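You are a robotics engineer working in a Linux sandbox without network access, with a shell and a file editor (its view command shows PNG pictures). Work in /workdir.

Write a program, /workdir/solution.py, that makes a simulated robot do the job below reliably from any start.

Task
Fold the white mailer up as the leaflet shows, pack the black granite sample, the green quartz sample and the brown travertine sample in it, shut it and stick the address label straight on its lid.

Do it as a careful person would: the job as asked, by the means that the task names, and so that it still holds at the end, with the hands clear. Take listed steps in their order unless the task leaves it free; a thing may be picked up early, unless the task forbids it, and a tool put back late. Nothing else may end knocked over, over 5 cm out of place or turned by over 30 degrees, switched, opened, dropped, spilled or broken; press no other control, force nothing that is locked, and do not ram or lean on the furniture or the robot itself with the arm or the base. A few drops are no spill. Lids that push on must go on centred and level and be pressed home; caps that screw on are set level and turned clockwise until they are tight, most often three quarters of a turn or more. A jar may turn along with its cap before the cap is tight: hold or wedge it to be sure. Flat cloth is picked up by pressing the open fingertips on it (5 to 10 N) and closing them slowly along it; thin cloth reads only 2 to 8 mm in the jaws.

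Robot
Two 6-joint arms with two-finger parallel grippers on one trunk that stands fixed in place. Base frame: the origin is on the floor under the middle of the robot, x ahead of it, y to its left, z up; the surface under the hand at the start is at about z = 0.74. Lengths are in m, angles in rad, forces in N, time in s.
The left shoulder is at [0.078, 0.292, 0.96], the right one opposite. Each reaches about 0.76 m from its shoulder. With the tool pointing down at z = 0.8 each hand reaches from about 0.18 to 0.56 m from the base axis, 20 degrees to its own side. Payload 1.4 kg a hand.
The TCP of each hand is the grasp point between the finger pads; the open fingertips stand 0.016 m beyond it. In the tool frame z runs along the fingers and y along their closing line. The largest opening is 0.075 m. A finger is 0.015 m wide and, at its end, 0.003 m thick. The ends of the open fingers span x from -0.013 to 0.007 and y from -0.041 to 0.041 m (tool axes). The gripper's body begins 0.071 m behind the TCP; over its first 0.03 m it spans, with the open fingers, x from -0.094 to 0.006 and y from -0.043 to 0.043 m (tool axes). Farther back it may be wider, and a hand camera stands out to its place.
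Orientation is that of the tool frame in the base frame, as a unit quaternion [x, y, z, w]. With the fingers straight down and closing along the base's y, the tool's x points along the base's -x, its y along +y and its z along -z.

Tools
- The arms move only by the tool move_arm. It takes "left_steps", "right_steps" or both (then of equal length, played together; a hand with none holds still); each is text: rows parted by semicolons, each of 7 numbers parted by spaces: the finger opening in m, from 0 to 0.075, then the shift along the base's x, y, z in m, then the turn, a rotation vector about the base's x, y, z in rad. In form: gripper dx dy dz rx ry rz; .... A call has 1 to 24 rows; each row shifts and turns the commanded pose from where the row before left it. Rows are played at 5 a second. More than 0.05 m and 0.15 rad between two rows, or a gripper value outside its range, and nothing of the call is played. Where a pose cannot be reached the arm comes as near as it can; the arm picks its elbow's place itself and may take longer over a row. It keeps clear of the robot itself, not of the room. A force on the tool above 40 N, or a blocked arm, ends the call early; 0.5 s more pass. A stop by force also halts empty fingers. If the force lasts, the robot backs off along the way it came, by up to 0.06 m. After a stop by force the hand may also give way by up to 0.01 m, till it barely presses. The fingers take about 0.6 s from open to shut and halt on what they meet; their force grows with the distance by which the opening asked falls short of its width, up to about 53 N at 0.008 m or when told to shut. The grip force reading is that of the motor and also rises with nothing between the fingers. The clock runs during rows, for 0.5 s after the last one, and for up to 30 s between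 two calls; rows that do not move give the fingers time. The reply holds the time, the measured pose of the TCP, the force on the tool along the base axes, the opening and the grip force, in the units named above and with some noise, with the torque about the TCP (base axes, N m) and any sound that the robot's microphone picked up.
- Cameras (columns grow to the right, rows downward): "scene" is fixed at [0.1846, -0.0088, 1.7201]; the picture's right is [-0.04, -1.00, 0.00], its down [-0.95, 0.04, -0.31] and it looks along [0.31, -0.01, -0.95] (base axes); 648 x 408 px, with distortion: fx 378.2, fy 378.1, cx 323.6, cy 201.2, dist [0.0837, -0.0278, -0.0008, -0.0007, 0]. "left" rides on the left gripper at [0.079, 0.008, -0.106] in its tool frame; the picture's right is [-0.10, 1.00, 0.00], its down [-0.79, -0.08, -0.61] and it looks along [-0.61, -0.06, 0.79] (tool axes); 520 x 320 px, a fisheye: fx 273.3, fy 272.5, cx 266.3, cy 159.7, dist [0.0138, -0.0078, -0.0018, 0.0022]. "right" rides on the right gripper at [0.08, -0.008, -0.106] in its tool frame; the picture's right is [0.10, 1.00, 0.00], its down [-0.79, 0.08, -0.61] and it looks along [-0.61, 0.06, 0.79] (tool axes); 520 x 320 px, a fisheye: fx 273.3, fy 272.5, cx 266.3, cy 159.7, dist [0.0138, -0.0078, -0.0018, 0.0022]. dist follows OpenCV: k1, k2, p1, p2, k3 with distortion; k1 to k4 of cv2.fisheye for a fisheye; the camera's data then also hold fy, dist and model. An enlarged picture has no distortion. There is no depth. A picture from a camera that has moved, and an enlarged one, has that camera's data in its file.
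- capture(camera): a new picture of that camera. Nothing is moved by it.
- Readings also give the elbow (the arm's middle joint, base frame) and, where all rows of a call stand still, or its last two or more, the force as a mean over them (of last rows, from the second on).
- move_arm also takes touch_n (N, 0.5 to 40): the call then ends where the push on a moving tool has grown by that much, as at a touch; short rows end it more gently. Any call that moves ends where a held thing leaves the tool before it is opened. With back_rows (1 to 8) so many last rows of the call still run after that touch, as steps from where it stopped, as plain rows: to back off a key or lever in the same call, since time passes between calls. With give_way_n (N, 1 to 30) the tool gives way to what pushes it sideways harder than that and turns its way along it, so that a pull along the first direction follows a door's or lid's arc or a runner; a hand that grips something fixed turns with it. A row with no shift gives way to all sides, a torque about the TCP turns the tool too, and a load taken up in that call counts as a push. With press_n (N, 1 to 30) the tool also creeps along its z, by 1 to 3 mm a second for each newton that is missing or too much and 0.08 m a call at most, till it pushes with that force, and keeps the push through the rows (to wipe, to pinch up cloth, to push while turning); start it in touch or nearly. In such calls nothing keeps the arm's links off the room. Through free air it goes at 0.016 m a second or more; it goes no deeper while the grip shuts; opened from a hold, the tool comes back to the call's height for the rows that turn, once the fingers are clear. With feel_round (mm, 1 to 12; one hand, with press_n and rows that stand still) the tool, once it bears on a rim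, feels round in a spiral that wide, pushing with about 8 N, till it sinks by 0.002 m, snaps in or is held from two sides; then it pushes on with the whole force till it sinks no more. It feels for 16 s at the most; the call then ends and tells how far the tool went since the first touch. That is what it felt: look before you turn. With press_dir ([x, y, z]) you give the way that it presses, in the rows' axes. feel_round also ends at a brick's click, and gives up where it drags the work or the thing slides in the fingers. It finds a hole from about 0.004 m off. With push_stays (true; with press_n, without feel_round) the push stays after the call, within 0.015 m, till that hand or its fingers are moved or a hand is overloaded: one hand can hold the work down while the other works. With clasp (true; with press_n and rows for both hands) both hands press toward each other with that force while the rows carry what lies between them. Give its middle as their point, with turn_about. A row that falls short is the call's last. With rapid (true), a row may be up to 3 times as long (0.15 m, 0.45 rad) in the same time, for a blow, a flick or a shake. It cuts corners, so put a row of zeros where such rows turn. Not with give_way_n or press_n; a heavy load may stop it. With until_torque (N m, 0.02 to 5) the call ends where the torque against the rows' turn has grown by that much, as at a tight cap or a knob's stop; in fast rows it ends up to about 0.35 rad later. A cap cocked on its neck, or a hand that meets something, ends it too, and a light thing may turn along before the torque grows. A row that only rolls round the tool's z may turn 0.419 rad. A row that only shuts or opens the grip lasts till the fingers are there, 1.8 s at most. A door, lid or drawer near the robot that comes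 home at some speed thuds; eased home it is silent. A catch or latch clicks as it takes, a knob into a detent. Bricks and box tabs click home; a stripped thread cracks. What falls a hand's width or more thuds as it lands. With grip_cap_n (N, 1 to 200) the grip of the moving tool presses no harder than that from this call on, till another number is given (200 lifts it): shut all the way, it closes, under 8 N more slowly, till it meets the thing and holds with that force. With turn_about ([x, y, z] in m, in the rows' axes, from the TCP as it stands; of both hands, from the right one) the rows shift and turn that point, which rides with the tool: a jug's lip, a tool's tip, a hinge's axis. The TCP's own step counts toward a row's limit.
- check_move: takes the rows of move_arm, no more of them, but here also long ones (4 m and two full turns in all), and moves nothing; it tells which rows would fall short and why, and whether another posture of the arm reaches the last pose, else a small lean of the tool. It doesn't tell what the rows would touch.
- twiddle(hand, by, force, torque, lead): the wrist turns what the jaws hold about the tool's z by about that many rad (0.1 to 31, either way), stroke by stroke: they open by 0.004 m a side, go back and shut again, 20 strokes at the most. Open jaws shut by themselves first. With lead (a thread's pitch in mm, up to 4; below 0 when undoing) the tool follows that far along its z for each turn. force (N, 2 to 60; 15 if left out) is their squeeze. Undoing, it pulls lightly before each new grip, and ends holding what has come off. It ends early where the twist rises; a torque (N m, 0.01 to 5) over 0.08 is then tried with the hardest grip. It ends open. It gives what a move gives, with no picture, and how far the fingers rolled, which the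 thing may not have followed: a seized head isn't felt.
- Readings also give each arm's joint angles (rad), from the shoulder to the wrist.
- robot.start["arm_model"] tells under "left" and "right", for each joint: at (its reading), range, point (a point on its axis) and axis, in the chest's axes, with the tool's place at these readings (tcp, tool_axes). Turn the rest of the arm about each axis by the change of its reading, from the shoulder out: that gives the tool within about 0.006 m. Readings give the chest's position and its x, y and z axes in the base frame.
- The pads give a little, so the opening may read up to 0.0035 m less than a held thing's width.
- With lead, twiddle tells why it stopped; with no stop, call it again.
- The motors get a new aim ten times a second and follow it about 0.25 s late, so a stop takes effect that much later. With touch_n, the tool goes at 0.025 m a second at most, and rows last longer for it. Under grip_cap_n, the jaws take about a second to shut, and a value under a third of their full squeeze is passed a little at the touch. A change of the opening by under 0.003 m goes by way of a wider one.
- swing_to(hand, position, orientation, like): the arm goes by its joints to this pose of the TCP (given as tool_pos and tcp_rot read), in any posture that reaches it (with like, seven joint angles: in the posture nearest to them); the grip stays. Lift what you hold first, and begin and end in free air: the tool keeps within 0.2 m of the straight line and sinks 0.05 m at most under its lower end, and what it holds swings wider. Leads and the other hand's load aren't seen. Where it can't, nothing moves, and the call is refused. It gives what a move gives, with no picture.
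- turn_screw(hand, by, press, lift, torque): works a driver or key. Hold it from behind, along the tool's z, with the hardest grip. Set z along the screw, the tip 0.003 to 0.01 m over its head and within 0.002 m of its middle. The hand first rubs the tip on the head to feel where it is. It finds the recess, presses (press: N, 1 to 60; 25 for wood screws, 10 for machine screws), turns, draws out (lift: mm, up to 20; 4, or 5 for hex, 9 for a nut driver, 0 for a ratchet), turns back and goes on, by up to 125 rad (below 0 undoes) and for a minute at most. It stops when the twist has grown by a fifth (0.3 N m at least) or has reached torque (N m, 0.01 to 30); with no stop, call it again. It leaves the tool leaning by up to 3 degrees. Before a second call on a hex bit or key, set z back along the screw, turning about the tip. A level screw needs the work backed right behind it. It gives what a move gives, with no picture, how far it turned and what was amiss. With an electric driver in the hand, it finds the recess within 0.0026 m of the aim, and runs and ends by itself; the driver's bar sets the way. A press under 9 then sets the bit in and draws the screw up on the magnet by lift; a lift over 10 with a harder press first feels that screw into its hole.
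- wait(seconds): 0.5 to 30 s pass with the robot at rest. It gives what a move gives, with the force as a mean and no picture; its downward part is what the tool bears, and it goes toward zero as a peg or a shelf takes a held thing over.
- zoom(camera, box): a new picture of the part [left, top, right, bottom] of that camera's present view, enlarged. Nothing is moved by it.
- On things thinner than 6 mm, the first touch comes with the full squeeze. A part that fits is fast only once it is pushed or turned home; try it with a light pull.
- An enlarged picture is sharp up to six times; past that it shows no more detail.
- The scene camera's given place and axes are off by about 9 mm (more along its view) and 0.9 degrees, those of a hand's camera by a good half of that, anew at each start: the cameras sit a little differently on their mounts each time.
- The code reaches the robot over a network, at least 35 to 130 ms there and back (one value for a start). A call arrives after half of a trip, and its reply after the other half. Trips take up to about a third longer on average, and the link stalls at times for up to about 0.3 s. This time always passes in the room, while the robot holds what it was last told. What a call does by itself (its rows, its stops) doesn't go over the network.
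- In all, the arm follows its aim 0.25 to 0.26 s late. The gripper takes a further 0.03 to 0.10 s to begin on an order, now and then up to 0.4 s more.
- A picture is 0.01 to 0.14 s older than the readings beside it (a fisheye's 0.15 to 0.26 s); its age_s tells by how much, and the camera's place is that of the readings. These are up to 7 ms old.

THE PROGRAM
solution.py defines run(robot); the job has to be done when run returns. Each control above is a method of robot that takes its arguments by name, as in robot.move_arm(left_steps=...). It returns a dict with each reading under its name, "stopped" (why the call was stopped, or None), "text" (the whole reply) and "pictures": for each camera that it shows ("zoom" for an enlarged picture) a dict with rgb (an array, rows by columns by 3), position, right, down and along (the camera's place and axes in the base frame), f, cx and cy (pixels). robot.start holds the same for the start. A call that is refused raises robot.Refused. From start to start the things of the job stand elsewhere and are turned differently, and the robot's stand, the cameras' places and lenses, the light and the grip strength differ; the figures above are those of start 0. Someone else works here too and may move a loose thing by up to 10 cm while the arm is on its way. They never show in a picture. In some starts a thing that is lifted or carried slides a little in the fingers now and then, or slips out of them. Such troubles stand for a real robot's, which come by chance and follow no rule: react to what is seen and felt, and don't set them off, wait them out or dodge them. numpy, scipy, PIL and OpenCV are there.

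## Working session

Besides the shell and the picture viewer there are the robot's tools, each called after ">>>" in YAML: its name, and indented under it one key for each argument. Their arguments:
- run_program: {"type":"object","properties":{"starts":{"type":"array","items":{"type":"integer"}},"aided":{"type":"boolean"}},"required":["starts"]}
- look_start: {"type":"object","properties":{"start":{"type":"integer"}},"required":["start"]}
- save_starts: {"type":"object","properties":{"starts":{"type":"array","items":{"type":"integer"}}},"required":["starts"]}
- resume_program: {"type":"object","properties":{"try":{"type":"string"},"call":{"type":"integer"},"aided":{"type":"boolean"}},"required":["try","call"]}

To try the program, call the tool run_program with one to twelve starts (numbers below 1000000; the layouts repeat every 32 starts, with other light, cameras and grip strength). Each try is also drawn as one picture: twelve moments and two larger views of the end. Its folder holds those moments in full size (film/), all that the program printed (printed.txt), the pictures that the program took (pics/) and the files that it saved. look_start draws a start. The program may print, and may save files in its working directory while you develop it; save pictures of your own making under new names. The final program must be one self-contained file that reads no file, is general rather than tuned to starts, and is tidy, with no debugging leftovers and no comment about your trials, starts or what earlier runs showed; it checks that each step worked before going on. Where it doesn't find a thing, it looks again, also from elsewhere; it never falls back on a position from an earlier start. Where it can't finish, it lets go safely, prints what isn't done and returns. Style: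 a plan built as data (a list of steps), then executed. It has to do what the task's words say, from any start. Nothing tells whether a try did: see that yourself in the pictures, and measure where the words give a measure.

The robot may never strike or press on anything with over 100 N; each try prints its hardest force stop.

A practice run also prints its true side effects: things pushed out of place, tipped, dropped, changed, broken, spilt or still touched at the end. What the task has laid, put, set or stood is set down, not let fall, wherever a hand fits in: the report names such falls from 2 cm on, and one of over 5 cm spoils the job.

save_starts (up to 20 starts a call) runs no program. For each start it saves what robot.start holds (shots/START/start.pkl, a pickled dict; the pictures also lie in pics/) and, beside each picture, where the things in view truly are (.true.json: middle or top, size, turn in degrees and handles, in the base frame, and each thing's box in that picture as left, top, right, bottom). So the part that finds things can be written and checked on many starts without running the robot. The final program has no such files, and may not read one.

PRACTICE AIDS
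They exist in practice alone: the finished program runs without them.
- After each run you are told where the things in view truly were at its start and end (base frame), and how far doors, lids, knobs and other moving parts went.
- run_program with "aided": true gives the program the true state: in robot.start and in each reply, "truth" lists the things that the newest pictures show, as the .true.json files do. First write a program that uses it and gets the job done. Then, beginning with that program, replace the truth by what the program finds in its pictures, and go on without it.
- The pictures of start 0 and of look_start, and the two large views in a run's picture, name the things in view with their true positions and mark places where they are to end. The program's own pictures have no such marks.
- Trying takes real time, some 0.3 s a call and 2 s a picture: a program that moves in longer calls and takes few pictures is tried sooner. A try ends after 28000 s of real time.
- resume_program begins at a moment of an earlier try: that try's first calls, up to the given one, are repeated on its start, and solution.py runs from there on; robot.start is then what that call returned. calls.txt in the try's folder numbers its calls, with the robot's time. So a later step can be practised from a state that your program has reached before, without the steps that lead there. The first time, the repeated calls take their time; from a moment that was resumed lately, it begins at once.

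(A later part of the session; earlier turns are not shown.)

```bash
cd /workdir; cat src/e_ways.py; cat src/f_job.py
```

```text
# ---------------------------------------------------------------- the hands' ways
# Each is given for the right hand on a mailer at the origin; `placed` carries it over to either hand.

FLAT = Mailer(np.eye(4))
CHAIN = ("outer", "top", "inner")
CHAIN_END = 237.3
SCOOP_GAP = 60
WEIGHT, CREASE_STIFFNESS = 0.75, 570


def up(height, T):
    return shift(0, 0, height) @ T


def behind(distance, T):
    return T @ shift(0, 0, -distance)


def facing(box, hand):
    """The mailer at the origin, mirrored for the left hand, so that the hand's own side is the right one."""
    def other_side(name):
        first = name.split()[0]
        return name.replace(first, OTHER[first]) if hand == L and first in SIDE else name

    return Mailer(np.eye(4), {other_side(name): angle for name, angle in box.angles.items()})


def placed(box, hand, poses):
    return box.pose @ sided(hand, np.array(poses))


def sliding(x, keys, rows):
    """The row for x, between rows that hold at the keys."""
    return [np.interp(x, keys, column) for column in zip(*rows)]


def scoop(inward, height, lean=6, skew=-11, swing=16, corner=-6):
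    """The outer finger at the end of the flat side chain: it drags the edge up, then wriggles under it."""
    return (shift(CHAIN_END - inward, -5, height - CARD / 2) @ turn(EY, lean) @ turn(UP, swing) @ turn(EX, skew)
            @ frame((0, 0, 0), -UP, -EX) @ shift(-corner, SCOOP_GAP / 2, 0))


SCOOP_UP = [scoop(19, -2), scoop(22, 26)]
SCOOP_UNDER = [scoop(22, 26, 7, 30, 16), scoop(22, 26, 7, 30, -14), scoop(22, 28, 25, 0, -12, 6), scoop(23, 29, 45, 0, 0, 6)]
SCOOP_DIP = [scoop(-14, -6, 45, 0, 0, 6), scoop(-10, -28, 45, 0, 0, 6), scoop(21, -28, 45, 0, 0, 6), SCOOP_UNDER[-1]]
SCOOP_GRIP = [scoop(25, 26, 64, 0, 0, 6), scoop(45, 18, 64, 0, 0, 6)]


def chain_grip(bend=1.0):
    return FLAT.bent({"right outer": 8 * bend, "right top": 9 * bend, "right inner": 9 * bend}).grip("right inner", 194, 0, 180, 1)


def chain_arc():
    """Grips on a side chain as the blank is raised while its far end stays on the table."""
    return np.array([shift(-inward, 0, height) @ chain_grip() for inward, height in ((0, 10), (17, 90), (50, 170), (100, 250), (135, 300))])


def chain_push(angle):
    """The outer finger behind the side chain as it stands at an angle."""
    lean, = sliding(angle, (30, 60, 102), [(50,), (40,), (10,)])
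    at = (86 + 118 * np.cos(np.radians(angle)), -15, 118 * np.sin(np.radians(angle)))
    return tool(at, lean, -min(28, angle / 2), 0) @ shift(0, SCOOP_GAP / 2, 0)


EAR_LEANS = {"front": ((32, -12, -60), (25, 0, -60), (22, 18, -60)), "back": ((45, 0, -20), (38, -12, -40), (30, -25, -60))}


def ear_push(box, end, angle, behind=5):
    """A fingertip low on the back of an ear, whose wall gives a little while the ear is pushed."""
    ear, wall = "right %s ear" % end, box.angles[end]
    given = min(wall + 12, max(wall, 93))
    bent = box.bent({ear: angle, end: np.interp(angle, (0, 20, 60, 100), (wall, given, given, wall))})
    low, high = (bent.point(ear, 116, v if end == "back" else -v, -behind) for v in (57, 100))
    return tool(low + (high - low) * max((15 - low[2]) / (high[2] - low[2]), 0.26), *sliding(angle, (0, 75, 150), EAR_LEANS[end]))


def brace(wall, u=83, rise=0):
    """The jaws round both ears of a side, with the palm's edge on the front one."""
    at = FLAT.bent({"front": wall, "right front ear": 90}).point("right front ear", 92, -125.5)
    return tool((u, at[1], at[2] + rise), 0, -45, 0) @ shift(-6, 0, 84)


def ear_grip(wall, ear=94):
    at = FLAT.bent({"back": wall, "right back ear": ear}).point("right back ear", 106, 101)
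    return tool(at, 0, max(-50, -50 + (92 - wall) * 0.9), 0)


def ears_spread(angle):
    """The fingers pushing both ears in like swinging doors, and their gap."""
    sine, cosine = np.sin(np.radians(angle - 90)), np.cos(np.radians(angle - 90))
    return tool((80 - 40 * sine + 7 * cosine, 0, 42), 42, -10, 90), np.clip(2 * (54 - 40 * cosine - 6 * sine), 28, WIDE)


def roll(u, height, lean, gap=WIDE):
    """The inner finger on the side chain, which it lays over the ears and curls down inside."""
    return tool((u, -5, height), lean, -25, 0) @ shift(0, -gap / 2, 0)


ROLL_OVER = [roll(200, 85, 30), roll(125, 122, 25), roll(88, 132, 20), roll(55, 125, 20), roll(33, 106, 20), roll(22, 80, 20)]
ROLL_OUTSIDE = ROLL_OVER[0] @ shift(0, -30, 0)
ROLL_AGAIN = [roll(150, 100, 40), roll(110, 100, 40), roll(70, 102, 38), roll(35, 98, 32), ROLL_OVER[-1]]
CURL_GAPS = (75, 58, 44, 32, 24)
ROLL_DOWN = [roll(78 + 57 * np.cos(np.radians(angle)), 79 + 57 * np.sin(np.radians(angle)), lean, gap)
             for angle, lean, gap in zip((200, 220, 235, 248, 254), (12, 5, 0, 0, 0), CURL_GAPS)]
SIDE_SEAT, SIDE_GRIP = tool((80, 6, 25), 0, -32, 0), tool((80, -12, 45), 0, -32, 0)
BASE_HOLDS = [tool((u, v, CARD / 2), out, ahead, spin) for u, v in ((15, 0), (35, 0), (30, -10))
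              for out in (15, 25, 35) for ahead in (-25, -12, 0) for spin in (30, 50, 70, 90)]


def stone_grip(lean=30, short=3):
    """The jaws across a sample whose foot is at the origin."""
    return tool((0, -short, 0), 0, -lean, 0)


def flap_grip(box, angle):
    return box.bent({"lid": 0, "flap": angle}).grip("flap", 42, 268, 215, 1)


def wing_grip(box, wing, lid, slant):
    return box.bent({"right wing": wing, "lid": lid}).grip("right wing", 116.3, 204.5, 180 + slant, 1)


def lid_push(box, lid, behind=6):
    at = box.bent({"lid": lid}).point("lid", 0, np.interp(lid, (40, 62), (214.5, 202.5)), -behind)
    return tool(at, 45, -12, 0)


def flap_fold(box, lid, flap):
    """The fingers' flank on the flap's end; a push there does not close the lid."""
    along, tilt = sliding(flap, (50, 80, 96, 116), ((19, 5), (19, 5), (17, 12), (15, 30)))
    at = box.bent({"lid": lid, "flap": flap}).point("flap", 2, 301, -2)
    return tool(at - along * np.roll(heading(45 + tilt), 1), 10, -tilt, 0) @ shift(6, 0, 0)


def flap_push(box, lid, flap, behind=3):
    """A fingertip on the back of the creased flap."""
    at = box.bent({"lid": lid, "flap": flap}).point("flap", 2, 278, -behind)
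    return tool(at, 14, -np.interp(lid + flap, (105, 157, 175), (22, 44, 50)), 0)


def label_pinch(height, pitch, flip, slant=0, along=-27):
    """The jaws above and below the near end of a label whose middle is at the origin."""
    return shift(0, along, height) @ turn(UP, slant) @ frame((0, 0, 0), EY - UP * np.tan(np.radians(pitch)), flip * UP)


ON_LID = shift(18, 0, 74)


def dab(u, v):
    return tool((u, v, 0), 25, 0, 90)


def carried(hand, poses):
    """The carrying hand's poses for poses of an unbent mailer in the room, given for the right hand."""
    mirror = np.diag([1, SIDE[hand], 1, 1.0]) @ np.array(poses) @ np.diag([SIDE[hand], 1, 1, 1.0])
    return mirror @ sided(hand, chain_grip(0))


def hanging(box, hand, grip, give=1):
    """The mailer as it hangs from a hand on its side chain, whose creases give under its weight."""
    def held(box):
        return box.at(grip @ inverse(sided(hand, facing(box, hand).grip("right inner", 194, 0, 180, 1))))

    weight = WEIGHT / len(box.points())
    for _ in range(4):
        box, angles = held(box), {}
        for crease in (hand + " " + name for name in CHAIN):
            levers = box.points([name for name in PANELS if hangs_on(name, crease)]) - box.point(crease, *PANELS[crease][1])
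            moment = weight * np.cross(levers.sum(0), UP) @ box.pose[:3, 1] * -SIDE[hand]
            angles[crease] = give * np.degrees(moment / CREASE_STIFFNESS)
        box = box.bent(angles)
    return held(box)


def twist(share):
    """How the mailer is tipped back in the air while the other hand folds its front wall."""
    return posed(*sliding(share, (0, 0.25, 0.5, 0.75, 1), ((456, 1, 1020, -140, -18, -6), (441, 25, 1028, -131, 1, -2),
                 (422, 43, 1021, -121, 20, -1), (409, 51, 1001, -112, 40, -4), (411, 50, 977, -103, 59, -10))))


def front_grip(box):
    return box.grip("front", 50, -96, 90, -1)


def toppled(ahead, height, yaw, slope, pitch):
    """The base tipped forward about the back wall's crease, while the lid bears on the table."""
    return lying(ahead, 0, yaw, TABLE + height) @ turn(EY, -slope) @ turn(EX, pitch) @ shift(0, -54, 0)


TOPPLE = [toppled(*row) for row in ((50, 270, -94, 20, -45), (35, 170, -91, 16, -50), (10, 100, -89, 12, -58), (0, 70, -87, 10, -75),
                                    (0, 55, -86, 8, -95), (0, 45, -86, 8, -115), (0, 45, -86, 8, -135), (0, 45, -86, 8, -145))]
RIGHTING = [toppled(*row) for row in ((0, 50, -86, 8, -115), (0, 60, -86, 10, -90), (0, 110, -88, 14, -70), (20, 200, -94, 18, -40))]


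# ---------------------------------------------------------------- what all steps use

REST = {hand: frame((280, -440 * side, 920), -UP, EY) for hand, side in SIDE.items()}
LOOKOUTS = [(hand, frame((x, -y * side, z), -UP, EY)) for x, y, z in ((300, 200, 1020), (400, 340, 960)) for hand, side in SIDE.items()]
NOTHING = np.array([[2000.0, 0, 0]])


def require(condition, what):
    if not condition:
        raise Trouble(what)


class Job:
    """The arms, the eyes, what is known of the table and the places chosen for the work."""

    def __init__(self, robot):
        self.arms = Arms(robot)
        self.eyes = Eyes(robot, self.arms)
        self.troubles = (Trouble, robot.Refused, ValueError, LookupError, cv2.error)
        self.table = None
        self.places = {}
        self.carrier = self.tucker = R
        self.holder = (None, None)
        self.slide, self.stuck, self.moves, self.spoilt = [], [], [], []
        self.locked, self.packed = [], []
        self.put_down, self.bending, self.pinch, self.laid = None, {}, None, False

    @property
    def box(self):
        return self.eyes.box

    def on(self, hand, poses):
        return placed(self.box, hand, poses)

    def seen_by(self, hand):
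        return facing(self.box, hand)

    def things(self, without=()):
        return np.vstack([self.box.points(without), self.table.points(without)]) if self.table else NOTHING

    def travel(self, hand, T, gap=None, without=(), bulk=0):
        self.arms.travel(hand, T, self.things(without), gap, bulk)

    def rest(self, *hands):
        for hand in hands:
            if hand == self.holder[0]:
                self.release()
            if np.abs(between(self.arms.pose(hand), REST[hand])).max() > 25:
                self.travel(hand, REST[hand])

    def look(self, *hands, **doubts):
        """Finds the mailer again; a hand that holds it off its middle tilts it a little."""
        doubts = {"tilt": 2 if self.holder[1] == "side" else 0.3, "least": 0.32 if self.holder[0] else 0.38, **doubts}
        require(self.eyes.look(*hands, **doubts), "the mailer is not in sight")

    def approach(self, hand, T, gap, without=(), bulk=0, **doubts):
        """Takes a hand to a pose that is given for the mailer, and makes sure from there that the mailer has stayed."""
        for _ in range(4):
            goal = self.on(hand, T)
            self.travel(hand, goal, gap, without, bulk)
            self.look(hand, **doubts)
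            if np.abs(between(goal, self.on(hand, T))).max() < 15:
                return self.arms.settle({hand: within_reach(hand, self.on(hand, T))})
        raise Trouble("the mailer does not stay in place")

    def check_bend(self, *hands, **doubts):
        """Looks how far the creases that were being bent have stayed bent."""
        self.eyes.expect(self.bending, or_as_before=True)
        self.bending = {}
        self.look(*hands, **doubts)

    def release(self):
        """Takes off the hand that holds the mailer down."""
        (hand, hold), self.holder = self.holder, (None, None)
        if hold == "base":
            self.arms.lift(hand, 100)
        elif hold:
            self.arms.jaws(hand, 34)
            self.arms.go(hand, behind(30, self.arms.aim[hand]), up(70, behind(45, self.arms.aim[hand])))


def withdraw(job, hand):
    """Lets a hand go of whatever it is on, by the freest way."""
    arms = job.arms
    arms.unload(hand)
    room = Room(job.things(), arms.balls(OTHER[hand]))
    if room.clearance(arms.balls(hand)).min() > 12:
        return
    if arms.gap[hand] < 30 and arms.opening(hand) > 1:
        arms.jaws(hand, np.clip(arms.opening(hand) + 14, 36 * (arms.opening(hand) > 5), WIDE))
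    ways = np.array([[up(share * high, behind(share * back, arms.aim[hand])) for share in (0.25, 0.5, 1)]
                     for back, high in ((70, 5), (50, 35), (25, 60), (0, 75))])
    free = np.sort(room.clearance(balls_at(hand, joints_for(hand, ways)[0], arms.gap[hand])), -1)[..., :4].mean((1, 2))
    arms.go(hand, ways[np.argmax(free + np.minimum(arms.spare(hand, ways).min(1), 0)), -1], step=15)


def recover(job):
    """Sets down what is carried, takes both hands off and looks at the mailer anew."""
    put_down, job.put_down = job.put_down, None
    steps = [put_down] if put_down and job.arms.carrying and job.arms.opening(job.arms.carrying) > 1 else []
    job.arms.carrying = None
    order = [OTHER[job.holder[0]], job.holder[0]] if job.holder[0] else [L, R]
    job.holder = (None, None)
    steps += [lambda hand=hand: withdraw(job, hand) for hand in order] + [lambda hand=hand: job.rest(hand) for hand in order + order]
    job.eyes.expect(job.bending, or_as_before=True)
    job.bending = {}
    for step in steps + [lambda: job.look(slide=15, creep=5)]:
        try:
            step()
        except job.troubles:
            pass


def viewpoints(job, hand):
    """Varied poses of a hand from which its camera sees much of the mailer."""
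    rng, points, room = np.random.default_rng(1), job.box.points()[::8], Room(job.things())
    middle = Mailer(lying(*np.clip(points.mean(0)[:2] - (50, 0), (340, -70), (430, 70)), -90))
    poses = placed(middle, hand, [tool(row[:3], *row[3:]) for row in rng.uniform((-60, -100, 90, -10, -65, -80), (160, 120, 190, 65, 15, 110), (600, 6))])
    q, spare = joints_for(hand, poses)
    sights = np.array([apply(inverse(T @ job.eyes.mount[hand]), points) for T in poses])
    share = np.mean((np.abs(sights[..., 0]) < sights[..., 2]) & (np.abs(sights[..., 1] / sights[..., 2] + 0.15) < 0.45), 1)
    good = np.flatnonzero((spare > 7) & (share > 0.35) & (room.clearance(balls_at(hand, q, WIDE)).min(1) > 35))
    require(len(good) > 7, "the %s camera has no view of the mailer" % hand)
    chosen = [good[np.argmax(share[good])]]
    while len(chosen) < 7:
        chosen.append(good[np.linalg.norm(q[good, None] - q[chosen], axis=2).min(1).argmax()])
    for i in range(1, len(chosen)):
        chosen[i:] = sorted(chosen[i:], key=lambda k: np.linalg.norm(q[k] - q[chosen[i - 1]]))
    return poses[chosen]


def find_stones(job):
    """Makes sure where the samples lie, and looks all over the table for the missing ones, if need be with the hands' cameras."""
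    table, found = job.table, []
    missing = [name for name in STONES if name not in job.packed and not (name in table.stones and table.see_stone(name, "scene"))]
    table.stones = {name: pose for name, pose in table.stones.items() if name not in missing}
    if missing:
        table.spot_stones("scene", found)
    for hand, lookout in LOOKOUTS:
        if len(found) < len(missing):
            job.travel(hand, lookout, WIDE)
            table.spot_stones(hand, found)
            table.spot_stones("scene", found)
            job.rest(hand)
    require(len(found) >= len(missing), "a sample is not in sight")
    table.name_stones(missing, found)


def survey(job):
    """Finds the mailer, the table's edges, the leaflet and the label."""
    job.rest(L, R)
    if job.table is None:
        job.eyes.search()
    job.look(creep=0)
    job.table = Table(job.eyes, job.table.stones if job.table else {})
    require(job.table.label is not None, "the label is not in sight")


def align(job, hand):
    """Learns by its camera where a hand truly is."""
    pictures = []
    for T in viewpoints(job, hand):
        job.travel(hand, T, WIDE)
        if job.eyes.look(hand, slide=4, creep=0):
            pictures += job.eyes.pictures
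    job.rest(hand)
    require(len(pictures) > 4, "the %s camera does not show the mailer" % hand)
    job.eyes.learn_fingertips(hand, pictures)
```

View /workdir/runs/105_start174/film.png

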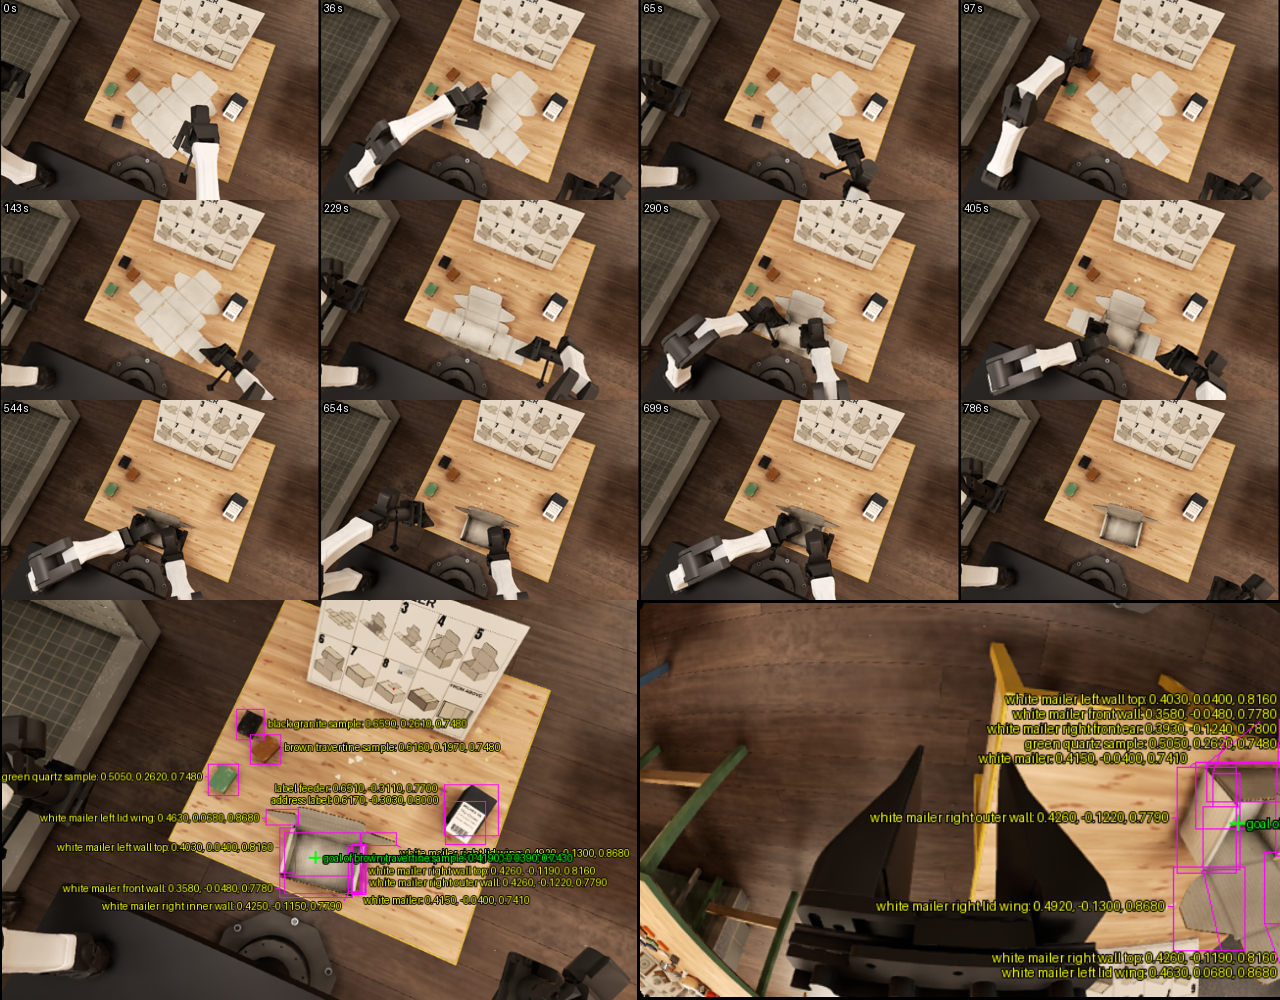

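```bash
cd /workdir; cat src/b_arms.py; cat src/y_plan.py
```

```text
# ---------------------------------------------------------------- the arms

SHOULDER = {L: np.array([60.0, 300, 960]), R: np.array([60.0, -300, 960])}
UPPER_ARM, FOREARM, WRIST_LINK = 264.0, np.array([245.0, 60.0]), 74.0
WRIST = np.array([-44.0, 0, -182.3])
JOINT_MIDDLE, JOINT_SWAY = np.array([0, 15, 88.5, 0, 0, 0]), np.array([170, 103, 86.5, 88, 88, 118])
CHEST_X, CHEST_Z = 168.0, 875.0
CAMERA_RADIUS = 22

# Balls that cover a finger (y from its inner face), the rest of the hand and the arm's links.
FINGER_BALLS = np.array([(0, 1, -5, 6), (-2, 3, -16, 8), (-14, 3, -16, 7), (-4, 5, -30, 10), (-26, 5, -30, 10), (-8, 9, -46, 14),
                         (-42, 9, -46, 14), (-10, 13, -62, 16), (-44, 13, -62, 16), (-78, 13, -64, 16)], float)
HAND_BALLS = np.array([(x, y, -92, 24) for x in (-18, -44, -70) for y in (-22, 22)]
                      + [(20, 0, -135, 15), (52, 0, -135, 15), (86, 0, -131, CAMERA_RADIUS), (-44, 0, -130, 36), (-44, 0, -160, 36)], float)
LINK_RADII = np.array([35, 35, 34, 36] + [41] * 6 + [43] * 2, float)
RADII = np.r_[FINGER_BALLS[:, 3], FINGER_BALLS[:, 3], HAND_BALLS[:, 3], LINK_RADII]
FINGERS = 2 * len(FINGER_BALLS)
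HAND_PARTS = (np.r_[:10], np.r_[10:20], np.r_[7:10, 17:26])
GUARD = np.where(np.arange(len(RADII)) >= len(RADII) - len(LINK_RADII) - 2, 12.0, 0.0)


class Trouble(Exception):
    """A step did not work out."""


def joints_for(hand, T):
    """The arm's joint angles (rad) for hand poses, and how many degrees they keep from their ends."""
    wrist = T[..., :3, :3] @ WRIST + T[..., :3, 3] - SHOULDER[hand]
    swing = np.arctan2(wrist[..., 1], wrist[..., 0])
    out = np.stack([np.cos(swing), np.sin(swing), 0 * swing], -1)
    x, z = T[..., :3, 0], T[..., :3, 2]
    sideways = np.arcsin(np.clip(np.sum(z * np.cross(UP, out), -1), -1, 1))
    pitch = np.arctan2(-z[..., 2], np.sum(z * out, -1))
    top = np.sin(pitch)[..., None] * out + np.cos(pitch)[..., None] * UP
    roll = np.arctan2(np.sum(np.cross(x, top) * z, -1), -np.sum(x * top, -1))
    radius = np.sum(wrist * out, -1)
    far, high = radius - 20 - WRIST_LINK * np.cos(pitch), wrist[..., 2] + WRIST_LINK * np.sin(pitch)
    span, lower = np.hypot(far, high), np.linalg.norm(FOREARM)
    lift = np.arctan2(far, high) - np.arccos(np.clip((UPPER_ARM ** 2 + span ** 2 - lower ** 2) / (2 * UPPER_ARM * span), -1, 1))
    slope = np.arctan2(UPPER_ARM * np.cos(lift) - high, far - UPPER_ARM * np.sin(lift)) + np.arctan2(FOREARM[1], FOREARM[0])
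    q = np.stack([swing, lift, slope - lift + np.pi / 2, pitch - slope, sideways, roll], -1)
    spare = (JOINT_SWAY - np.abs(np.degrees(q) - JOINT_MIDDLE)).min(-1)
    return q, np.minimum(spare, np.minimum(UPPER_ARM + lower - 8 - span, radius - 110) / 2)


def arm_at(hand, q):
    """The hand's poses for joint angles, and the middles of the balls that cover the links."""
    q = np.moveaxis(q, -1, 0)[..., None]
    out = np.cos(q[0]) * EX + np.sin(q[0]) * EY

    def axes(slope):
        return np.cos(slope) * out - np.sin(slope) * UP, np.sin(slope) * out + np.cos(slope) * UP

    slope = q[1] + q[2] - np.pi / 2
    along, top = axes(slope + q[3])
    shoulder = SHOULDER[hand] + 20 * out
    elbow = shoulder + UPPER_ARM * axes(q[1])[1]
    knuckle = elbow + FOREARM[0] * axes(slope)[0] + FOREARM[1] * axes(slope)[1]
    wrist = knuckle + WRIST_LINK * along
    z = np.cos(q[4]) * along + np.sin(q[4]) * np.cross(UP, out)
    x = np.sin(q[5]) * np.cross(top, z) - np.cos(q[5]) * top
    T = np.zeros(x.shape[:-1] + (4, 4))
    T[..., :3, :] = np.stack([x, np.cross(z, x), z, wrist - WRIST[0] * x - WRIST[2] * z], -1)
    T[..., 3, 3] = 1
    links = [wrist, wrist + 40 * top, (wrist + knuckle) / 2, knuckle] + [elbow + (knuckle - elbow) * t for t in np.arange(6) / 6]
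    return T, np.stack(links + [shoulder + (elbow - shoulder) * t for t in (0.4, 0.7)], -2)


def within_reach(hand, T):
    """A pose with the same place of the fingertips, leaning otherwise where a joint would be near its end."""
    for _ in range(12):
        q = np.clip(np.degrees(joints_for(hand, T)[0]) - JOINT_MIDDLE, 5 - JOINT_SWAY, JOINT_SWAY - 5) + JOINT_MIDDLE
        near = arm_at(hand, np.radians(q))[0]
        T = shift((T - near)[:3, 3]) @ near
    return T


def joints_moved(hand, T, offsets):
    q = joints_for(hand, T)[0]
    return arm_at(hand, q + np.radians(offsets))[0] @ inverse(arm_at(hand, q)[0]) @ T


def truly(hand, T, errors):
    """Where a hand is that reads as T, given the errors of the arm's joints and of its foot."""
    return nudge(errors[6:], SHOULDER[hand]) @ joints_moved(hand, T, errors[:6])


def as_read(hand, T, errors):
    return joints_moved(hand, inverse(nudge(errors[6:], SHOULDER[hand])) @ T, -errors[:6])


def balls_at(hand, q, gap):
    T, links = arm_at(hand, q)
    finger = FINGER_BALLS[:, :3] + (0, gap / 2, 0)
    local = np.vstack([finger, finger * (1, -1, 1), HAND_BALLS[:, :3]])
    return np.concatenate([local @ np.swapaxes(T[..., :3, :3], -1, -2) + T[..., None, :3, 3], links], -2)


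def before_chest(points, radii):
    """How far the middles of balls keep from the chest, which the larger ones may overlap a little."""
    return np.maximum(points[..., 0] - CHEST_X, points[..., 2] - CHEST_Z) + np.where(radii == CAMERA_RADIUS, -3, radii / 3)


class Room:
    """What an arm has to keep clear of: the table, the chest, points on things and the other arm."""

    def __init__(self, points, other=None, bulk=0, floor=TABLE):
        self.tree = cKDTree(points)
        self.other, self.floor = other, floor
        self.radii = RADII + bulk * np.isin(np.arange(len(RADII)), (0, len(FINGER_BALLS)))

    def clearance(self, balls):
        """The free space round each ball."""
        fixed = np.minimum(balls[..., 2] - self.floor, before_chest(balls, RADII))
        free = np.minimum(fixed, self.tree.query(balls, distance_upper_bound=90)[0])
        if self.other is not None:
            squares = (balls ** 2).sum(-1)[..., None] + (self.other ** 2).sum(-1) - 2 * balls @ self.other.T
            free = np.minimum(free, (np.sqrt(np.abs(squares)) - RADII - GUARD).min(-1) - GUARD)
        return free - self.radii

    def route(self, hand, start, goal, gap):
        """Joint angles to go through, bent away from all that is near the straight way."""
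        def ways(bends, count):
            t = np.linspace(0, 1, count)[:, None]
            shapes = np.stack([np.interp(t[:, 0], np.linspace(0, 1, 5), row) for row in np.eye(5)[1:4]], 1)
            q = start + t * (goal - start) + shapes @ bends
            limit = np.maximum(np.radians(JOINT_SWAY - 4), np.abs(start + t * (goal - start) - np.radians(JOINT_MIDDLE)))
            return np.radians(JOINT_MIDDLE) + np.clip(q - np.radians(JOINT_MIDDLE), -limit, limit)

        def judge(bends, count):
            balls = balls_at(hand, ways(bends, count), gap)
            free = self.clearance(balls).min(-1)
            steps = np.linalg.norm(np.diff(balls[..., :-len(LINK_RADII), :], axis=-3), axis=-1).max(-1)
            danger = np.exp(np.minimum((24 - np.minimum(free[..., 1:], free[..., :-1] + steps) + steps / 4) / 5, 12))
            return (steps * (1 + danger)).sum(-1), free, steps.sum(-1)

        rng = np.random.default_rng(0)
        best = np.zeros((3, 6))
        count = int(np.clip(judge(best, 12)[2] / 12, 8, 48))
        cost, free, _ = judge(best, count)
        wanted = min(22, free[0] - 3, free[-1] - 3)
        straight = free.min() >= wanted and (np.mean(free > 20) > 0.6 or count < 12)
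        for _ in range(0 if straight else 4):
            for spread in (0.1, 0.3, 0.15, 0.5, 0.2, 0.1, 0.35, 0.15, 0.08, 0.1, 0.05, 0.05):
                noise = (rng.normal(size=(40, 1, 6)) * [[0.7], [1], [0.7]] + rng.normal(size=(40, 3, 6)) / 2) * [0.5, 0.7, 0.7, 1, 1, 1]
                tries = best * rng.uniform(0.6, 1.05, (40, 1, 1)) + spread * noise
                costs, frees, _ = judge(tries, count)
                if costs.min() < cost:
                    best, cost, free = tries[costs.argmin()], costs.min(), frees[costs.argmin()]
            if free.min() > min(wanted, 6):
                break
        if free.min() < min(wanted, 4) - 3:
            raise Trouble("the %s hand has no free way" % hand)
        return ways(best, 13 if best.any() else 2 + int(np.abs(goal - start).max() / 0.25))[1:]


class Arms:
    """Moves the hands through poses and keeps track of what they were last told."""

    def __init__(self, robot):
        self.robot = robot
        self.reply = robot.start
        self.heard = ""
        self.carrying = None
        self.errors = {hand: np.zeros(12) for hand in SIDE}
        self.aim = {hand: self.pose(hand) for hand in SIDE}
        self.gap = {hand: min(WIDE, self.opening(hand)) for hand in SIDE}

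    def pose(self, hand):
        T = shift(1000 * np.array(self.reply[hand + "_tool_pos"]))
        T[:3, :3] = Rotation.from_quat(self.reply[hand + "_tcp_rot"]).as_matrix()
        return truly(hand, T @ shift(0, 0, TIP), self.errors[hand])

    def correct(self, hand, errors):
        self.aim[hand] = truly(hand, as_read(hand, self.aim[hand], self.errors[hand]), errors)
        self.errors[hand] = errors.copy()

    def opening(self, hand):
        return 1000 * self.reply[hand + "_opening"]

    def force(self, hand):
        return np.array(self.reply[hand + "_wrist_force"])

    def spare(self, hand, poses):
        """How far the joints keep from their ends in these poses."""
        first = joints_for(hand, poses)[1]
        return np.where(first < -8, first, joints_for(hand, as_read(hand, poses, self.errors[hand]))[1])

    def balls(self, hand):
        return balls_at(hand, joints_for(hand, self.pose(hand))[0], self.gap[hand])

    def _rows(self, paths, gaps, step):
        """The rows of move_arm for these poses, and for each row the number of the pose it leads to."""
        rows, leads_to = {hand: [] for hand in paths}, []
        for i in range(len(next(iter(paths.values())))):
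            legs = {}
            for hand, poses in paths.items():
                a, b = (as_read(hand, T, self.errors[hand]) @ shift(0, 0, -TIP) for T in (poses[i - 1] if i else self.aim[hand], poses[i]))
                legs[hand] = np.r_[(b - a)[:3, 3] / 1000, np.radians(rotvec(b @ inverse(a)))]
            size = max(max(np.linalg.norm(leg[:3]) * 1000, np.linalg.norm(leg[3:]) * 220) for leg in legs.values())
            count = max(1, int(np.ceil(size / step)))
            leads_to += [i] * count
            for hand, leg in legs.items():
                rows[hand] += [" ".join("%.6f" % x for x in (gaps[hand][i] / 1000, *leg / count))] * count
        return rows, leads_to

    def move(self, paths, gaps=None, step=30, **options):
        """Runs the hands through their lists of poses; True where a touch ended it."""
        gaps = {hand: np.broadcast_to((gaps or {}).get(hand, self.gap[hand]), len(poses)) for hand, poses in paths.items()}
        rows, leads_to = self._rows(paths, gaps, step)
        self.gap.update({hand: gaps[hand][-1] for hand in paths})
        fell_short = False
        for first in range(0, len(leads_to), 24):
            self.reply = self.robot.move_arm(**{hand + "_steps": ";".join(rows[hand][first:first + 24]) for hand in rows}, **options)
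            self.heard += self.reply["text"]
            why = self.reply["stopped"]
            misses = re.findall(r"short by ([\d.]+) m and ([\d.]+) rad", self.reply["text"])
            fell_short = fell_short or bool(misses)
            out_of_reach = any(float(far) > 0.02 or float(angle) > 0.2 for far, angle in misses)
            if why or out_of_reach:
                self.unload(*paths)
                if why and "left the tool" in why and not self.carrying:
                    row = re.search(r"row (\d+)", why)
                    rest = leads_to[min(first + (int(row.group(1)) if row else 1), len(leads_to)) - 1]
                    return self.move({hand: paths[hand][rest:] for hand in paths}, {hand: gaps[hand][rest:] for hand in paths}, step, **options)
                if out_of_reach or "touch_n" not in options:
                    raise Trouble(why or "a pose is out of reach")
                return True
        self.aim.update({hand: self.pose(hand) if fell_short else poses[-1] for hand, poses in paths.items()})
        return False

    def follow(self, paths, gaps=None, slack=15, step=10, **options):
        """Like move, but makes up for what the soft joints fall short, by `slack` at most; tells what is missing in the end."""
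        lead = {hand: np.zeros((2, 3)) for hand in paths}
        paths = {hand: [within_reach(hand, T) for T in poses] for hand, poses in paths.items()}
        for i in range(len(next(iter(paths.values())))):
            for _ in range(3):
                self.move({hand: [poses[i]] for hand, poses in paths.items()}, gaps and {hand: gaps[hand][i] for hand in gaps}, step, **options)
                most = 0
                for hand, poses in paths.items():
                    now = self.pose(hand)
                    wish = lead[hand] + [(poses[i] - now)[:3, 3], 3 * rotvec(poses[i] @ inverse(now))]
                    more = wish * np.minimum(1, slack / (np.linalg.norm(wish, axis=1, keepdims=True) + 1e-9)) - lead[hand]
                    lead[hand] += more
                    self.aim[hand] = shift(-more[0]) @ turn(more[1] + 1e-9, -np.linalg.norm(more[1]) / 3, poses[i][:3, 3]) @ self.aim[hand]
                    most = max(most, np.linalg.norm(more[0]))
                if most < 2.5:
                    break
        return max(np.linalg.norm((poses[-1] - self.pose(hand))[:3, 3]) for hand, poses in paths.items())

    def go(self, hand, *poses, gap=None, **options):
        return self.move({hand: poses}, None if gap is None else {hand: gap}, **options)

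    def back_off(self, hand, distance, **options):
        self.go(hand, self.aim[hand] @ shift(0, 0, -distance), **options)

    def lift(self, hand, height, **options):
        return self.go(hand, shift(0, 0, height) @ self.aim[hand], **options)

    def travel(self, hand, T, things, gap=None, bulk=0):
        """Goes through free air, round the things and the other arm."""
        gap = self.gap[hand] if gap is None else gap
        T = within_reach(hand, T)
        if self.spare(hand, T) < -4:
            raise Trouble("the %s hand cannot take a pose" % hand)
        self.unload(hand)
        start, goal = joints_for(hand, np.array([self.aim[hand], T]))[0]
        way = Room(things, self.balls(OTHER[hand]), bulk).route(hand, start, goal, max(gap, self.gap[hand]))
        self.go(hand, *arm_at(hand, way)[0], gap=gap)

    def jaws(self, hand, gap, **options):
        self.go(hand, *[self.aim[hand]] * 3, gap=gap, **options)

    def settle(self, goals):
        """Makes up for what the soft joints fall short of the goals."""
        self.unload(*goals)
        self.move({hand: [T] for hand, T in goals.items()})

    def unload(self, *hands):
        """Takes the places of hands that bear nothing as what they were told."""
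        self.aim.update({hand: self.pose(hand) for hand in hands})

    def touch(self, hand, depth, force=7):
        """Lowers a hand till it meets something."""
        return self.lift(hand, -depth, touch_n=force)

    def land(self, hand, level):
        """Lowers a hand onto something hard at about that level; the joints' friction may feel like a touch on the way."""
        for _ in range(5):
            before = self.pose(hand)[2, 3]
            if not self.touch(hand, before - level + 14, 6):
                return False
            if self.pose(hand)[2, 3] < level + 3.5 or self.pose(hand)[2, 3] > before - 1.5:
                break
        return True

    def press(self, hand, force, drag=np.zeros(3)):
        """Lets a hand that touches something bear down on it from now on."""
        self.go(hand, *[shift(drag * min(row / 4, 1)) @ self.aim[hand] for row in range(8)], press_n=force, press_dir=[0, 0, -1], push_stays=True)
        self.unload(hand)

    def grip(self, hand, least, most, what):
        """Shuts the jaws and makes sure that they hold something of about that thickness."""
        self.jaws(hand, 0, grip_cap_n=200)
        if not least < self.opening(hand) < most:
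            raise Trouble("the %s hand has missed %s" % (hand, what))

    def wait(self, seconds):
        self.reply = self.robot.wait(seconds=seconds)
        self.heard += self.reply["text"]


# ---------------------------------------------------------------- the plan

# Each step: what it does, how often it is tried, and its actions with their arguments.
PLAN = [
    ("find the things on the table", 3, [(survey,)]),
    ("align the left hand", 2, [(align, L)]),
    ("align the right hand", 2, [(align, R)]),
    ("fold the front and the back wall up", 6, [(survey,), (find_stones,), (choose_places,), (clear_stones,), (slide_blank,), (fold_ends,)]),
    ("fold the ears in", 4, [(fold_ear, hand, end) for hand in (L, R) for end in ("front", "back")]),
    ("fold the right side over its ears", 4, [(raise_side, R), (lock_side, R)]),
    ("fold the left side over its ears", 4, [(spread_ears, L), (raise_side, L), (lock_side, L)]),
    *[("pack the " + name, 4, [(pack_stone, name)]) for name in STONES],
    ("shut the lid", 4, [(place_box,), (crease_flap,), (start_wings,), (steady_lid,), (fold_flap,), (tuck_flap,), (press_lid,)]),
    ("stick the label on", 4, [(take_label,), (lay_label,), (smooth_label,)]),
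]


def attempt(job, what, tries, actions):
    """Runs a step, and after any trouble lets go, looks again and starts it over."""
    for _ in range(tries):
        try:
            for action, *arguments in actions:
                action(job, *arguments)
            return True
        except job.troubles as trouble:
            print("Trouble with the step '%s': %s" % (what, trouble))
            recover(job)
    return False


def run(robot):
    job = Job(robot)
    for number, step in enumerate(PLAN):
        if not attempt(job, *step):
            print("Not done: " + "; ".join(what for what, _, _ in PLAN[number:]))
            return
    print("The mailer is folded, packed, shut and labelled.")
```

```bash
cd /workdir; ls runs/105_start162/pics | wc -l; ls runs/105_start162/pics | grep png | tr '\n' ' ' | cut -c1-2500; echo; grep -n "==\|TROUBLE" runs/105_start162/log.txt | cut -c1-150; ls runs/105_start162/film; cat src/d_things.py
```

```text
418
000_left.png 000_right.png 000_scene.png 004_scene.png 005_zoom.png 006_scene.png 007_zoom.png 009_left.png 010_zoom.png 013_left.png 014_zoom.png 016_left.png 017_zoom.png 020_left.png 021_zoom.png 023_left.png 024_zoom.png 027_left.png 028_zoom.png 031_left.png 032_zoom.png 036_right.png 037_zoom.png 039_right.png 040_zoom.png 043_right.png 044_zoom.png 046_right.png 047_zoom.png 050_right.png 051_zoom.png 053_right.png 054_zoom.png 058_right.png 059_zoom.png 063_zoom.png 064_scene.png 065_zoom.png 066_scene.png 070_left.png 071_right.png 072_zoom.png 085_zoom.png 087_zoom.png 089_zoom.png 091_zoom.png 094_left.png 095_right.png 096_zoom.png 099_right.png 100_zoom.png 108_left.png 109_zoom.png 119_left.png 120_zoom.png 141_right.png 142_zoom.png 167_zoom.png 170_left.png 171_zoom.png 174_right.png 175_zoom.png 183_left.png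 184_zoom.png 193_left.png 194_zoom.png 198_left.png 199_zoom.png 208_left.png 209_zoom.png 214_left.png 215_zoom.png 223_right.png 224_zoom.png 233_right.png 234_zoom.png 237_right.png 238_zoom.png 247_right.png 248_zoom.png 251_right.png 252_zoom.png 264_right.png 265_zoom.png 269_left.png 270_zoom.png 278_right.png 279_zoom.png 285_zoom.png 289_right.png 290_zoom.png 293_right.png 294_zoom.png 318_left.png 319_zoom.png 329_left.png 330_zoom.png 343_left.png 344_zoom.png 347_left.png 348_zoom.png 372_zoom.png 375_left.png 385_scene.png 387_zoom.png 388_zoom.png 389_zoom.png 390_zoom.png 391_zoom.png 392_zoom.png 393_scene.png 395_left.png 402_scene.png 404_zoom.png 405_zoom.png 407_right.png 423_left.png 431_left.png 432_zoom.png 442_zoom.png 445_left.png 454_left.png 455_zoom.png 464_zoom.png 467_left.png 474_scene.png 476_zoom.png 477_zoom.png 479_left.png 487_left.png 488_zoom.png 497_zoom.png 499_left.png 500_zoom.png 510_left.png 511_zoom.png 514_left.png 515_zoom.png 525_left.png 526_zoom.png 530_left.png 531_zoom.png 534_right.png 535_zoom.png 543_zoom.png 548_right.png 549_zoom.png 557_left.png 558_zoom.png 581_left.png 582_zoom.png 585_left.png 586_zoom.png 612_right.png 613_zoom.png 614_scene.png 615_zoom.png 618_zoom.png 619_scene.png 620_zoom.png 621_scene.png 622_zoom.png 623_zoom.png 624_zoom.png 625_zoom.png 626_zoom.png 627_zoom.png 628_scene.png 629_zoom.png 630_zoom.png 631_scene.png 632_zoom.png 633_scene.png 634_zoom.png 635_zoom.png 636_zoom.png 637_zoom.png 638_zoom.png 639_zoom.png 640_scene.png 641_zoom.png 642_scene.png 643_zoom.png 644_zoom.png 645_scene.png 646_zoom.png 647_scene.png 648_zoom.png 649_zoom.pn

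1:[0 0s] == 0 survey cpu0 wall0
4:[6 6s] == 10 align left cpu2 wall15
12:[28 37s] == 20 align right cpu4 wall87
21:[52 73s] == 30 survey cpu6 wall183
24:[55 73s] == 31 find_stones cpu6 wall190
25:[56 73s] == 32 choose_places cpu9 wall195
27:[56 73s] == 33 clear_stones cpu15 wall203
28:[56 73s] == 34 slide_blank cpu15 wall203
56:[82 112s] == 35 fold_ends cpu17 wall314
113:[145 262s] == 40 fold_ear left front cpu23 wall779
131:[166 295s] == 41 fold_ear left back cpu25 wall873
142:[179 319s] == 42 fold_ear right front cpu28 wall950
162:[202 357s] == 43 fold_ear right back cpu31 wall1056
173:[215 381s] == 50 raise_side right cpu33 wall1130
186:[231 409s] == 51 lock_side right cpu35 wall1215
231:[278 473s] == 60 spread_ears left cpu38 wall1426
239:[288 495s] == 61 raise_side left cpu38 wall1502
254:[305 531s] == 62 lock_side left cpu40 wall1623
278:[328 563s] == 70 pack_stone black granite sample cpu41 wall1731
294:[342 590s] TROUBLE stopped in row 20 (left hand): the held thing left the tool; the commanded pose is now the measured one pack_stone:1885 approac
299:[345 594s] == 70 pack_stone black granite sample cpu45 wall1782
313:[359 611s] TROUBLE stopped in row 3 (left hand): the held thing left the tool; the commanded pose is now the measured one pack_stone:1884 pick_sto
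318:[362 615s] == 70 pack_stone black granite sample cpu48 wall1816
353:[397 682s] == 80 pack_stone green quartz sample cpu56 wall1905
372:[418 717s] == 90 pack_stone brown travertine sample cpu61 wall1976
382:[428 734s] TROUBLE stopped in row 4 (left hand): the held thing left the tool; the commanded pose is now the measured one pack_stone:1884 pick_sto
387:[431 738s] == 90 pack_stone brown travertine sample cpu63 wall2012
407:[451 768s] == 100 place_box cpu66 wall2087
421:[466 784s] == 101 crease_flap cpu66 wall2140
433:[481 812s] == 102 start_wings cpu68 wall2226
450:[497 840s] == 103 steady_lid cpu69 wall2320
460:[507 854s] == 104 fold_flap cpu70 wall2364
503:[535 892s] == 105 tuck_flap cpu72 wall2476
530:[552 909s] == 106 press_lid cpu72 wall2527
542:[567 938s] == 110 take_label cpu75 wall2597
551:[578 943s] TROUBLE the label is not in sight take_label:2472 require:1353
555:[580 943s] == 110 take_label cpu80 wall2631
563:[590 943s] TROUBLE the label is not in sight take_label:2472 require:1353
567:[594 943s] == 110 take_label cpu85 wall2658
575:[604 943s] TROUBLE the label is not in sight take_label:2472 require:1353
579:[606 943s] == 110 take_label cpu90 wall2680
587:[616 943s] TROUBLE the label is not in sight take_label:2472 require:1353
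00_0s.png
01_41s.png
02_117s.png
03_200s.png
04_333s.png
05_521s.png
06_715s.png
07_858s.png
08_943s.png
09_954s.png
10_960s.png
11_965s.png


# ---------------------------------------------------------------- the other things on the table

STONES = ("black granite sample", "green quartz sample", "brown travertine sample")
STONE, FEEDER, LABEL = (45, 60, 16), (68, 101, 60), (56, 80, 0)
FEEDER_BEHIND = 36
FARTHEST = 720


def corners(T, size):
    return apply(T, [(u, v, z) for u, v in rectangle(*size[:2]) for z in (0, size[2])])


def largest(mask):
    parts = ndimage.label(mask)[0]
    return parts == 1 + np.argmax(np.bincount(parts.ravel(), minlength=2)[1:])


class Table:
    """The table's extent and what stands on it: the leaflet, the feeder with its label and the samples."""

    def __init__(self, eyes, stones):
        self.eyes, self.stones = eyes, stones
        picture = eyes.take()
        view = TopView(picture, (550, 0, TABLE), 560, 3)
        yellow = (view.rgb[..., 1] - view.rgb[..., 2]) * view.known
        middle = np.abs(view.points - view.middle).max(-1) < 280
        wood = ndimage.binary_opening(yellow > 0.65 * np.percentile(yellow[middle], 96), iterations=2)
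        wood &= largest(wood | view.cover(eyes.box.faces(), 25))
        rows, columns = (np.flatnonzero(wood.sum(axis) > 25)[[0, -1]] for axis in (1, 0))
        self.low, self.high = view.points[rows, columns, :2]
        self.wood = np.median(self._colour(view.rgb[wood]), 0)
        white = (view.white > 0) & view.known & ~view.cover(eyes.box.faces(), 20) & (view.points[..., 0] > self.high[0] - 330)
        board = view.points[largest(ndimage.binary_opening(ndimage.binary_closing(white, iterations=2), iterations=4))]
        board = board if len(board) else np.array([(self.high[0], 0, TABLE)])
        foot = np.unique(np.round(board[board[:, 0] < board[:, 0].min() + 70] / 14), axis=0) * 14
        self.leaflet = np.vstack([foot + (z / 5, 0, z) for z in np.arange(0, 260, 20)])
        self.label = self.feeder = None
        self.see_label(picture)

    @staticmethod
    def _colour(rgb):
        red, green, blue = np.moveaxis(np.log(rgb + 12), -1, 0)
        return np.stack([(green - red) / 0.16, (blue - red) / 0.3, red / 0.7], -1)

    def room(self, points):
        """How far points lie within the table's edges."""
        return np.minimum(points[..., :2] - self.low, self.high - points[..., :2]).min(-1)

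    def points(self, without=()):
        stones = [block_points(pose, STONE) for name, pose in self.stones.items() if name not in without]
        feeder = [] if self.feeder is None else [block_points(self.feeder, FEEDER)]
        label = [] if self.label is None or "label" in without else [block_points(self.label, LABEL)]
        return np.vstack([self.leaflet, *stones, *feeder, *label])

    def _label_near(self, pose):
        """The pose of the label on its feeder near a pose, how clear it is, and how much of that place is in view."""
        def rims(at):
            label = view.cover([corners(at, LABEL)])
            within = label & ~view.cover([corners(at, (LABEL[0] - 5, LABEL[1] - 5, 0))])
            around = view.cover([corners(at, LABEL)], 4) & ~label
            return [within / within.sum() - around / around.sum()]

        view = TopView(self.eyes.take(around=corners(pose, (110, 130, 0))), pose[:3, 3], 75, 0.6)
        return *view.find([view.white], rims, yaw_of(pose) + np.arange(-9, 10), pose[2, 3]), view.known[view.cover([corners(pose, LABEL)])].mean()

    def see_label(self, picture=None):
        """Looks for the label on its feeder, with y toward the feeder's far end; True if it is there."""
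        def patterns(at):
            label = [corners(at, LABEL)]
            feeder = view.cover([corners(at @ shift(0, FEEDER_BEHIND, 0), (*FEEDER[:2], 0))]) & ~view.cover(label)
            return view.pattern(label, 8), feeder / feeder.sum()

        height = TABLE + FEEDER[2]
        view = TopView(picture or self.eyes.take(), (550, 0, height), 480, 3)
        open_to, found = (self.room(view.points) > -40) & ~view.cover(self.eyes.box.faces()), []
        while len(found) < 6 and all(total < 3 for total, _, _ in found):
            pose, rough = view.find([view.white * open_to, (view.light < 105) & open_to], patterns, np.arange(0, 360, 8), height)
            label, fine, _ = self._label_near(pose)
            found.append((rough + fine, fine, label))
            open_to &= ~view.cover([corners(pose @ shift(0, FEEDER_BEHIND / 2, 0), (*FEEDER[:2], 0))], 10)
        total, fine, label = max(found, key=lambda one: one[0])
        there = total > 2.2 and fine > 0.75
        if there:
            self.label, self.feeder = label, label @ shift(0, FEEDER_BEHIND, -FEEDER[2])
        return there

    def label_gone(self):
        """Whether the label is seen to be no longer where it was."""
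        pose, score, in_view = self._label_near(self.label)
        return in_view > 0.6 and (score < 0.6 or np.abs(between(pose, self.label)).max() > 6)

    def label_turn(self, pose):
        """How far the label is turned from a pose, by its lines of print; None if no print is seen."""
        picture = self.eyes.take(around=corners(pose, (110, 130, 0)))
        spots, angles, contrasts = np.mgrid[-24:24:0.5, -10:38:0.4, :1].transpose(1, 2, 3, 0)[:, :, 0], np.arange(-30, 30, 0.5), []
        for angle in angles:
            lines = picture.sample(picture.layers[..., 1], picture.pixels(apply(pose @ turn(UP, angle, (0, -27, 0)), spots))).mean(0)
            contrasts.append(np.std(ndimage.gaussian_filter1d(lines, 1.5, order=1)))
        return angles[np.argmax(contrasts)] if max(contrasts) > max(0.012, 1.7 * np.median(contrasts)) else None

    def _strange(self, view, taken=()):
        """Positive where the table does not look like wood and zero where it is hidden; also the wood's colour and where it is open."""
        others = self.eyes.box.faces() + [self.leaflet] + ([] if self.feeder is None else [corners(self.feeder, FEEDER)])
        others += [corners(pose, STONE) for pose in taken] + ([] if self.label is None else [corners(self.label, LABEL)])
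        bare, colour = (self.room(view.points) > 2) & ~view.cover(others, 4), self._colour(view.rgb)
        near_wood = bare & view.known & (np.linalg.norm(colour - self.wood, axis=-1) < 1.3)
        wood = np.median(colour[near_wood], 0) if near_wood.sum() > 200 else self.wood
        return np.clip(np.linalg.norm(colour - wood, axis=-1) * 2 - 1.7, -1, 1) * bare, wood, ~view.cover(others, 2)

    def _stone_near(self, picture, pose, taken, grain):
        """The pose of the sample near a pose, apart from those that are taken, how clear it is, and its colour."""
        def patterns(at):
            shape = [corners(at, STONE)]
            return [view.cover(shape) / view.cover(shape).sum() / 2] + view.outline(shape)

        view = TopView(picture, (*pose[:2, 3], TABLE + STONE[2]), 62, grain)
        strange, wood, free = self._strange(view, taken)
        pose, score = view.find([strange, *edge_ways(self._colour(view.rgb), 0.08 * grain) * free], patterns, np.arange(0, 180, 3), TABLE)
        return pose, score, np.median(self._colour(view.rgb[view.cover([corners(pose, STONE)])]) - wood, 0)

    def spot_stones(self, camera, found):
        """Adds the samples that a camera shows anywhere on the table to those that are known or found."""
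        picture = self.eyes.take(camera)
        view = TopView(picture, (450, 0, TABLE + STONE[2]), 500, 3)
        taken = list(self.stones.values()) + [one[0] for one in found]
        odd = (self._strange(view, taken)[0] > 0) & view.known & (view.points[..., 0] < FARTHEST)
        for _ in range(12):
            depth = ndimage.distance_transform_edt(odd) * view.grain
            if depth.max() < 10:
                break
            spot = view.points.reshape(-1, 3)[depth.argmax()]
            one = self._stone_near(picture, shift(spot), taken, 1.2)
            odd &= np.linalg.norm(view.points - spot, axis=-1) > 20
            if one[1] > 0.7 and all(np.linalg.norm((one[0] - other)[:2, 3]) > 40 for other in taken):
                odd &= ~view.cover([corners(one[0], STONE)], 5)
                found.append(one)
                taken.append(one[0])

    def name_stones(self, names, found):
        """Gives these names to the clearest of the samples found, by their colours."""
        found = sorted(found, key=lambda one: -one[1])[:len(names)]
        marks = {STONES[1]: lambda one: 2 * one[2][0] - one[2][1], STONES[2]: lambda one: -one[2][1], STONES[0]: lambda one: one[2][1]}
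        for name in (name for name in marks if name in names):
            self.stones[name] = found.pop(np.argmax([marks[name](one) for one in found]))[0]

    def see_stone(self, name, camera):
        """Looks closely at where a sample should be; True if it is there, or nearly.  One that has stayed may show less clearly."""
        before = self.stones[name]
        picture = self.eyes.take(camera, corners(before, (120, 130, 16)) if camera == "scene" else None)
        pose, score, _ = self._stone_near(picture, before, [self.stones[other] for other in self.stones if other != name], 1)
        pose = lying(*pose[:2, 3], yaw_of(before) + wrap(yaw_of(pose) - yaw_of(before), 180), TABLE)
        there = score > (0.35 if np.abs(between(before, pose)).max() < 12 else 0.7)
        self.stones[name] = pose if there else before
        return there
```

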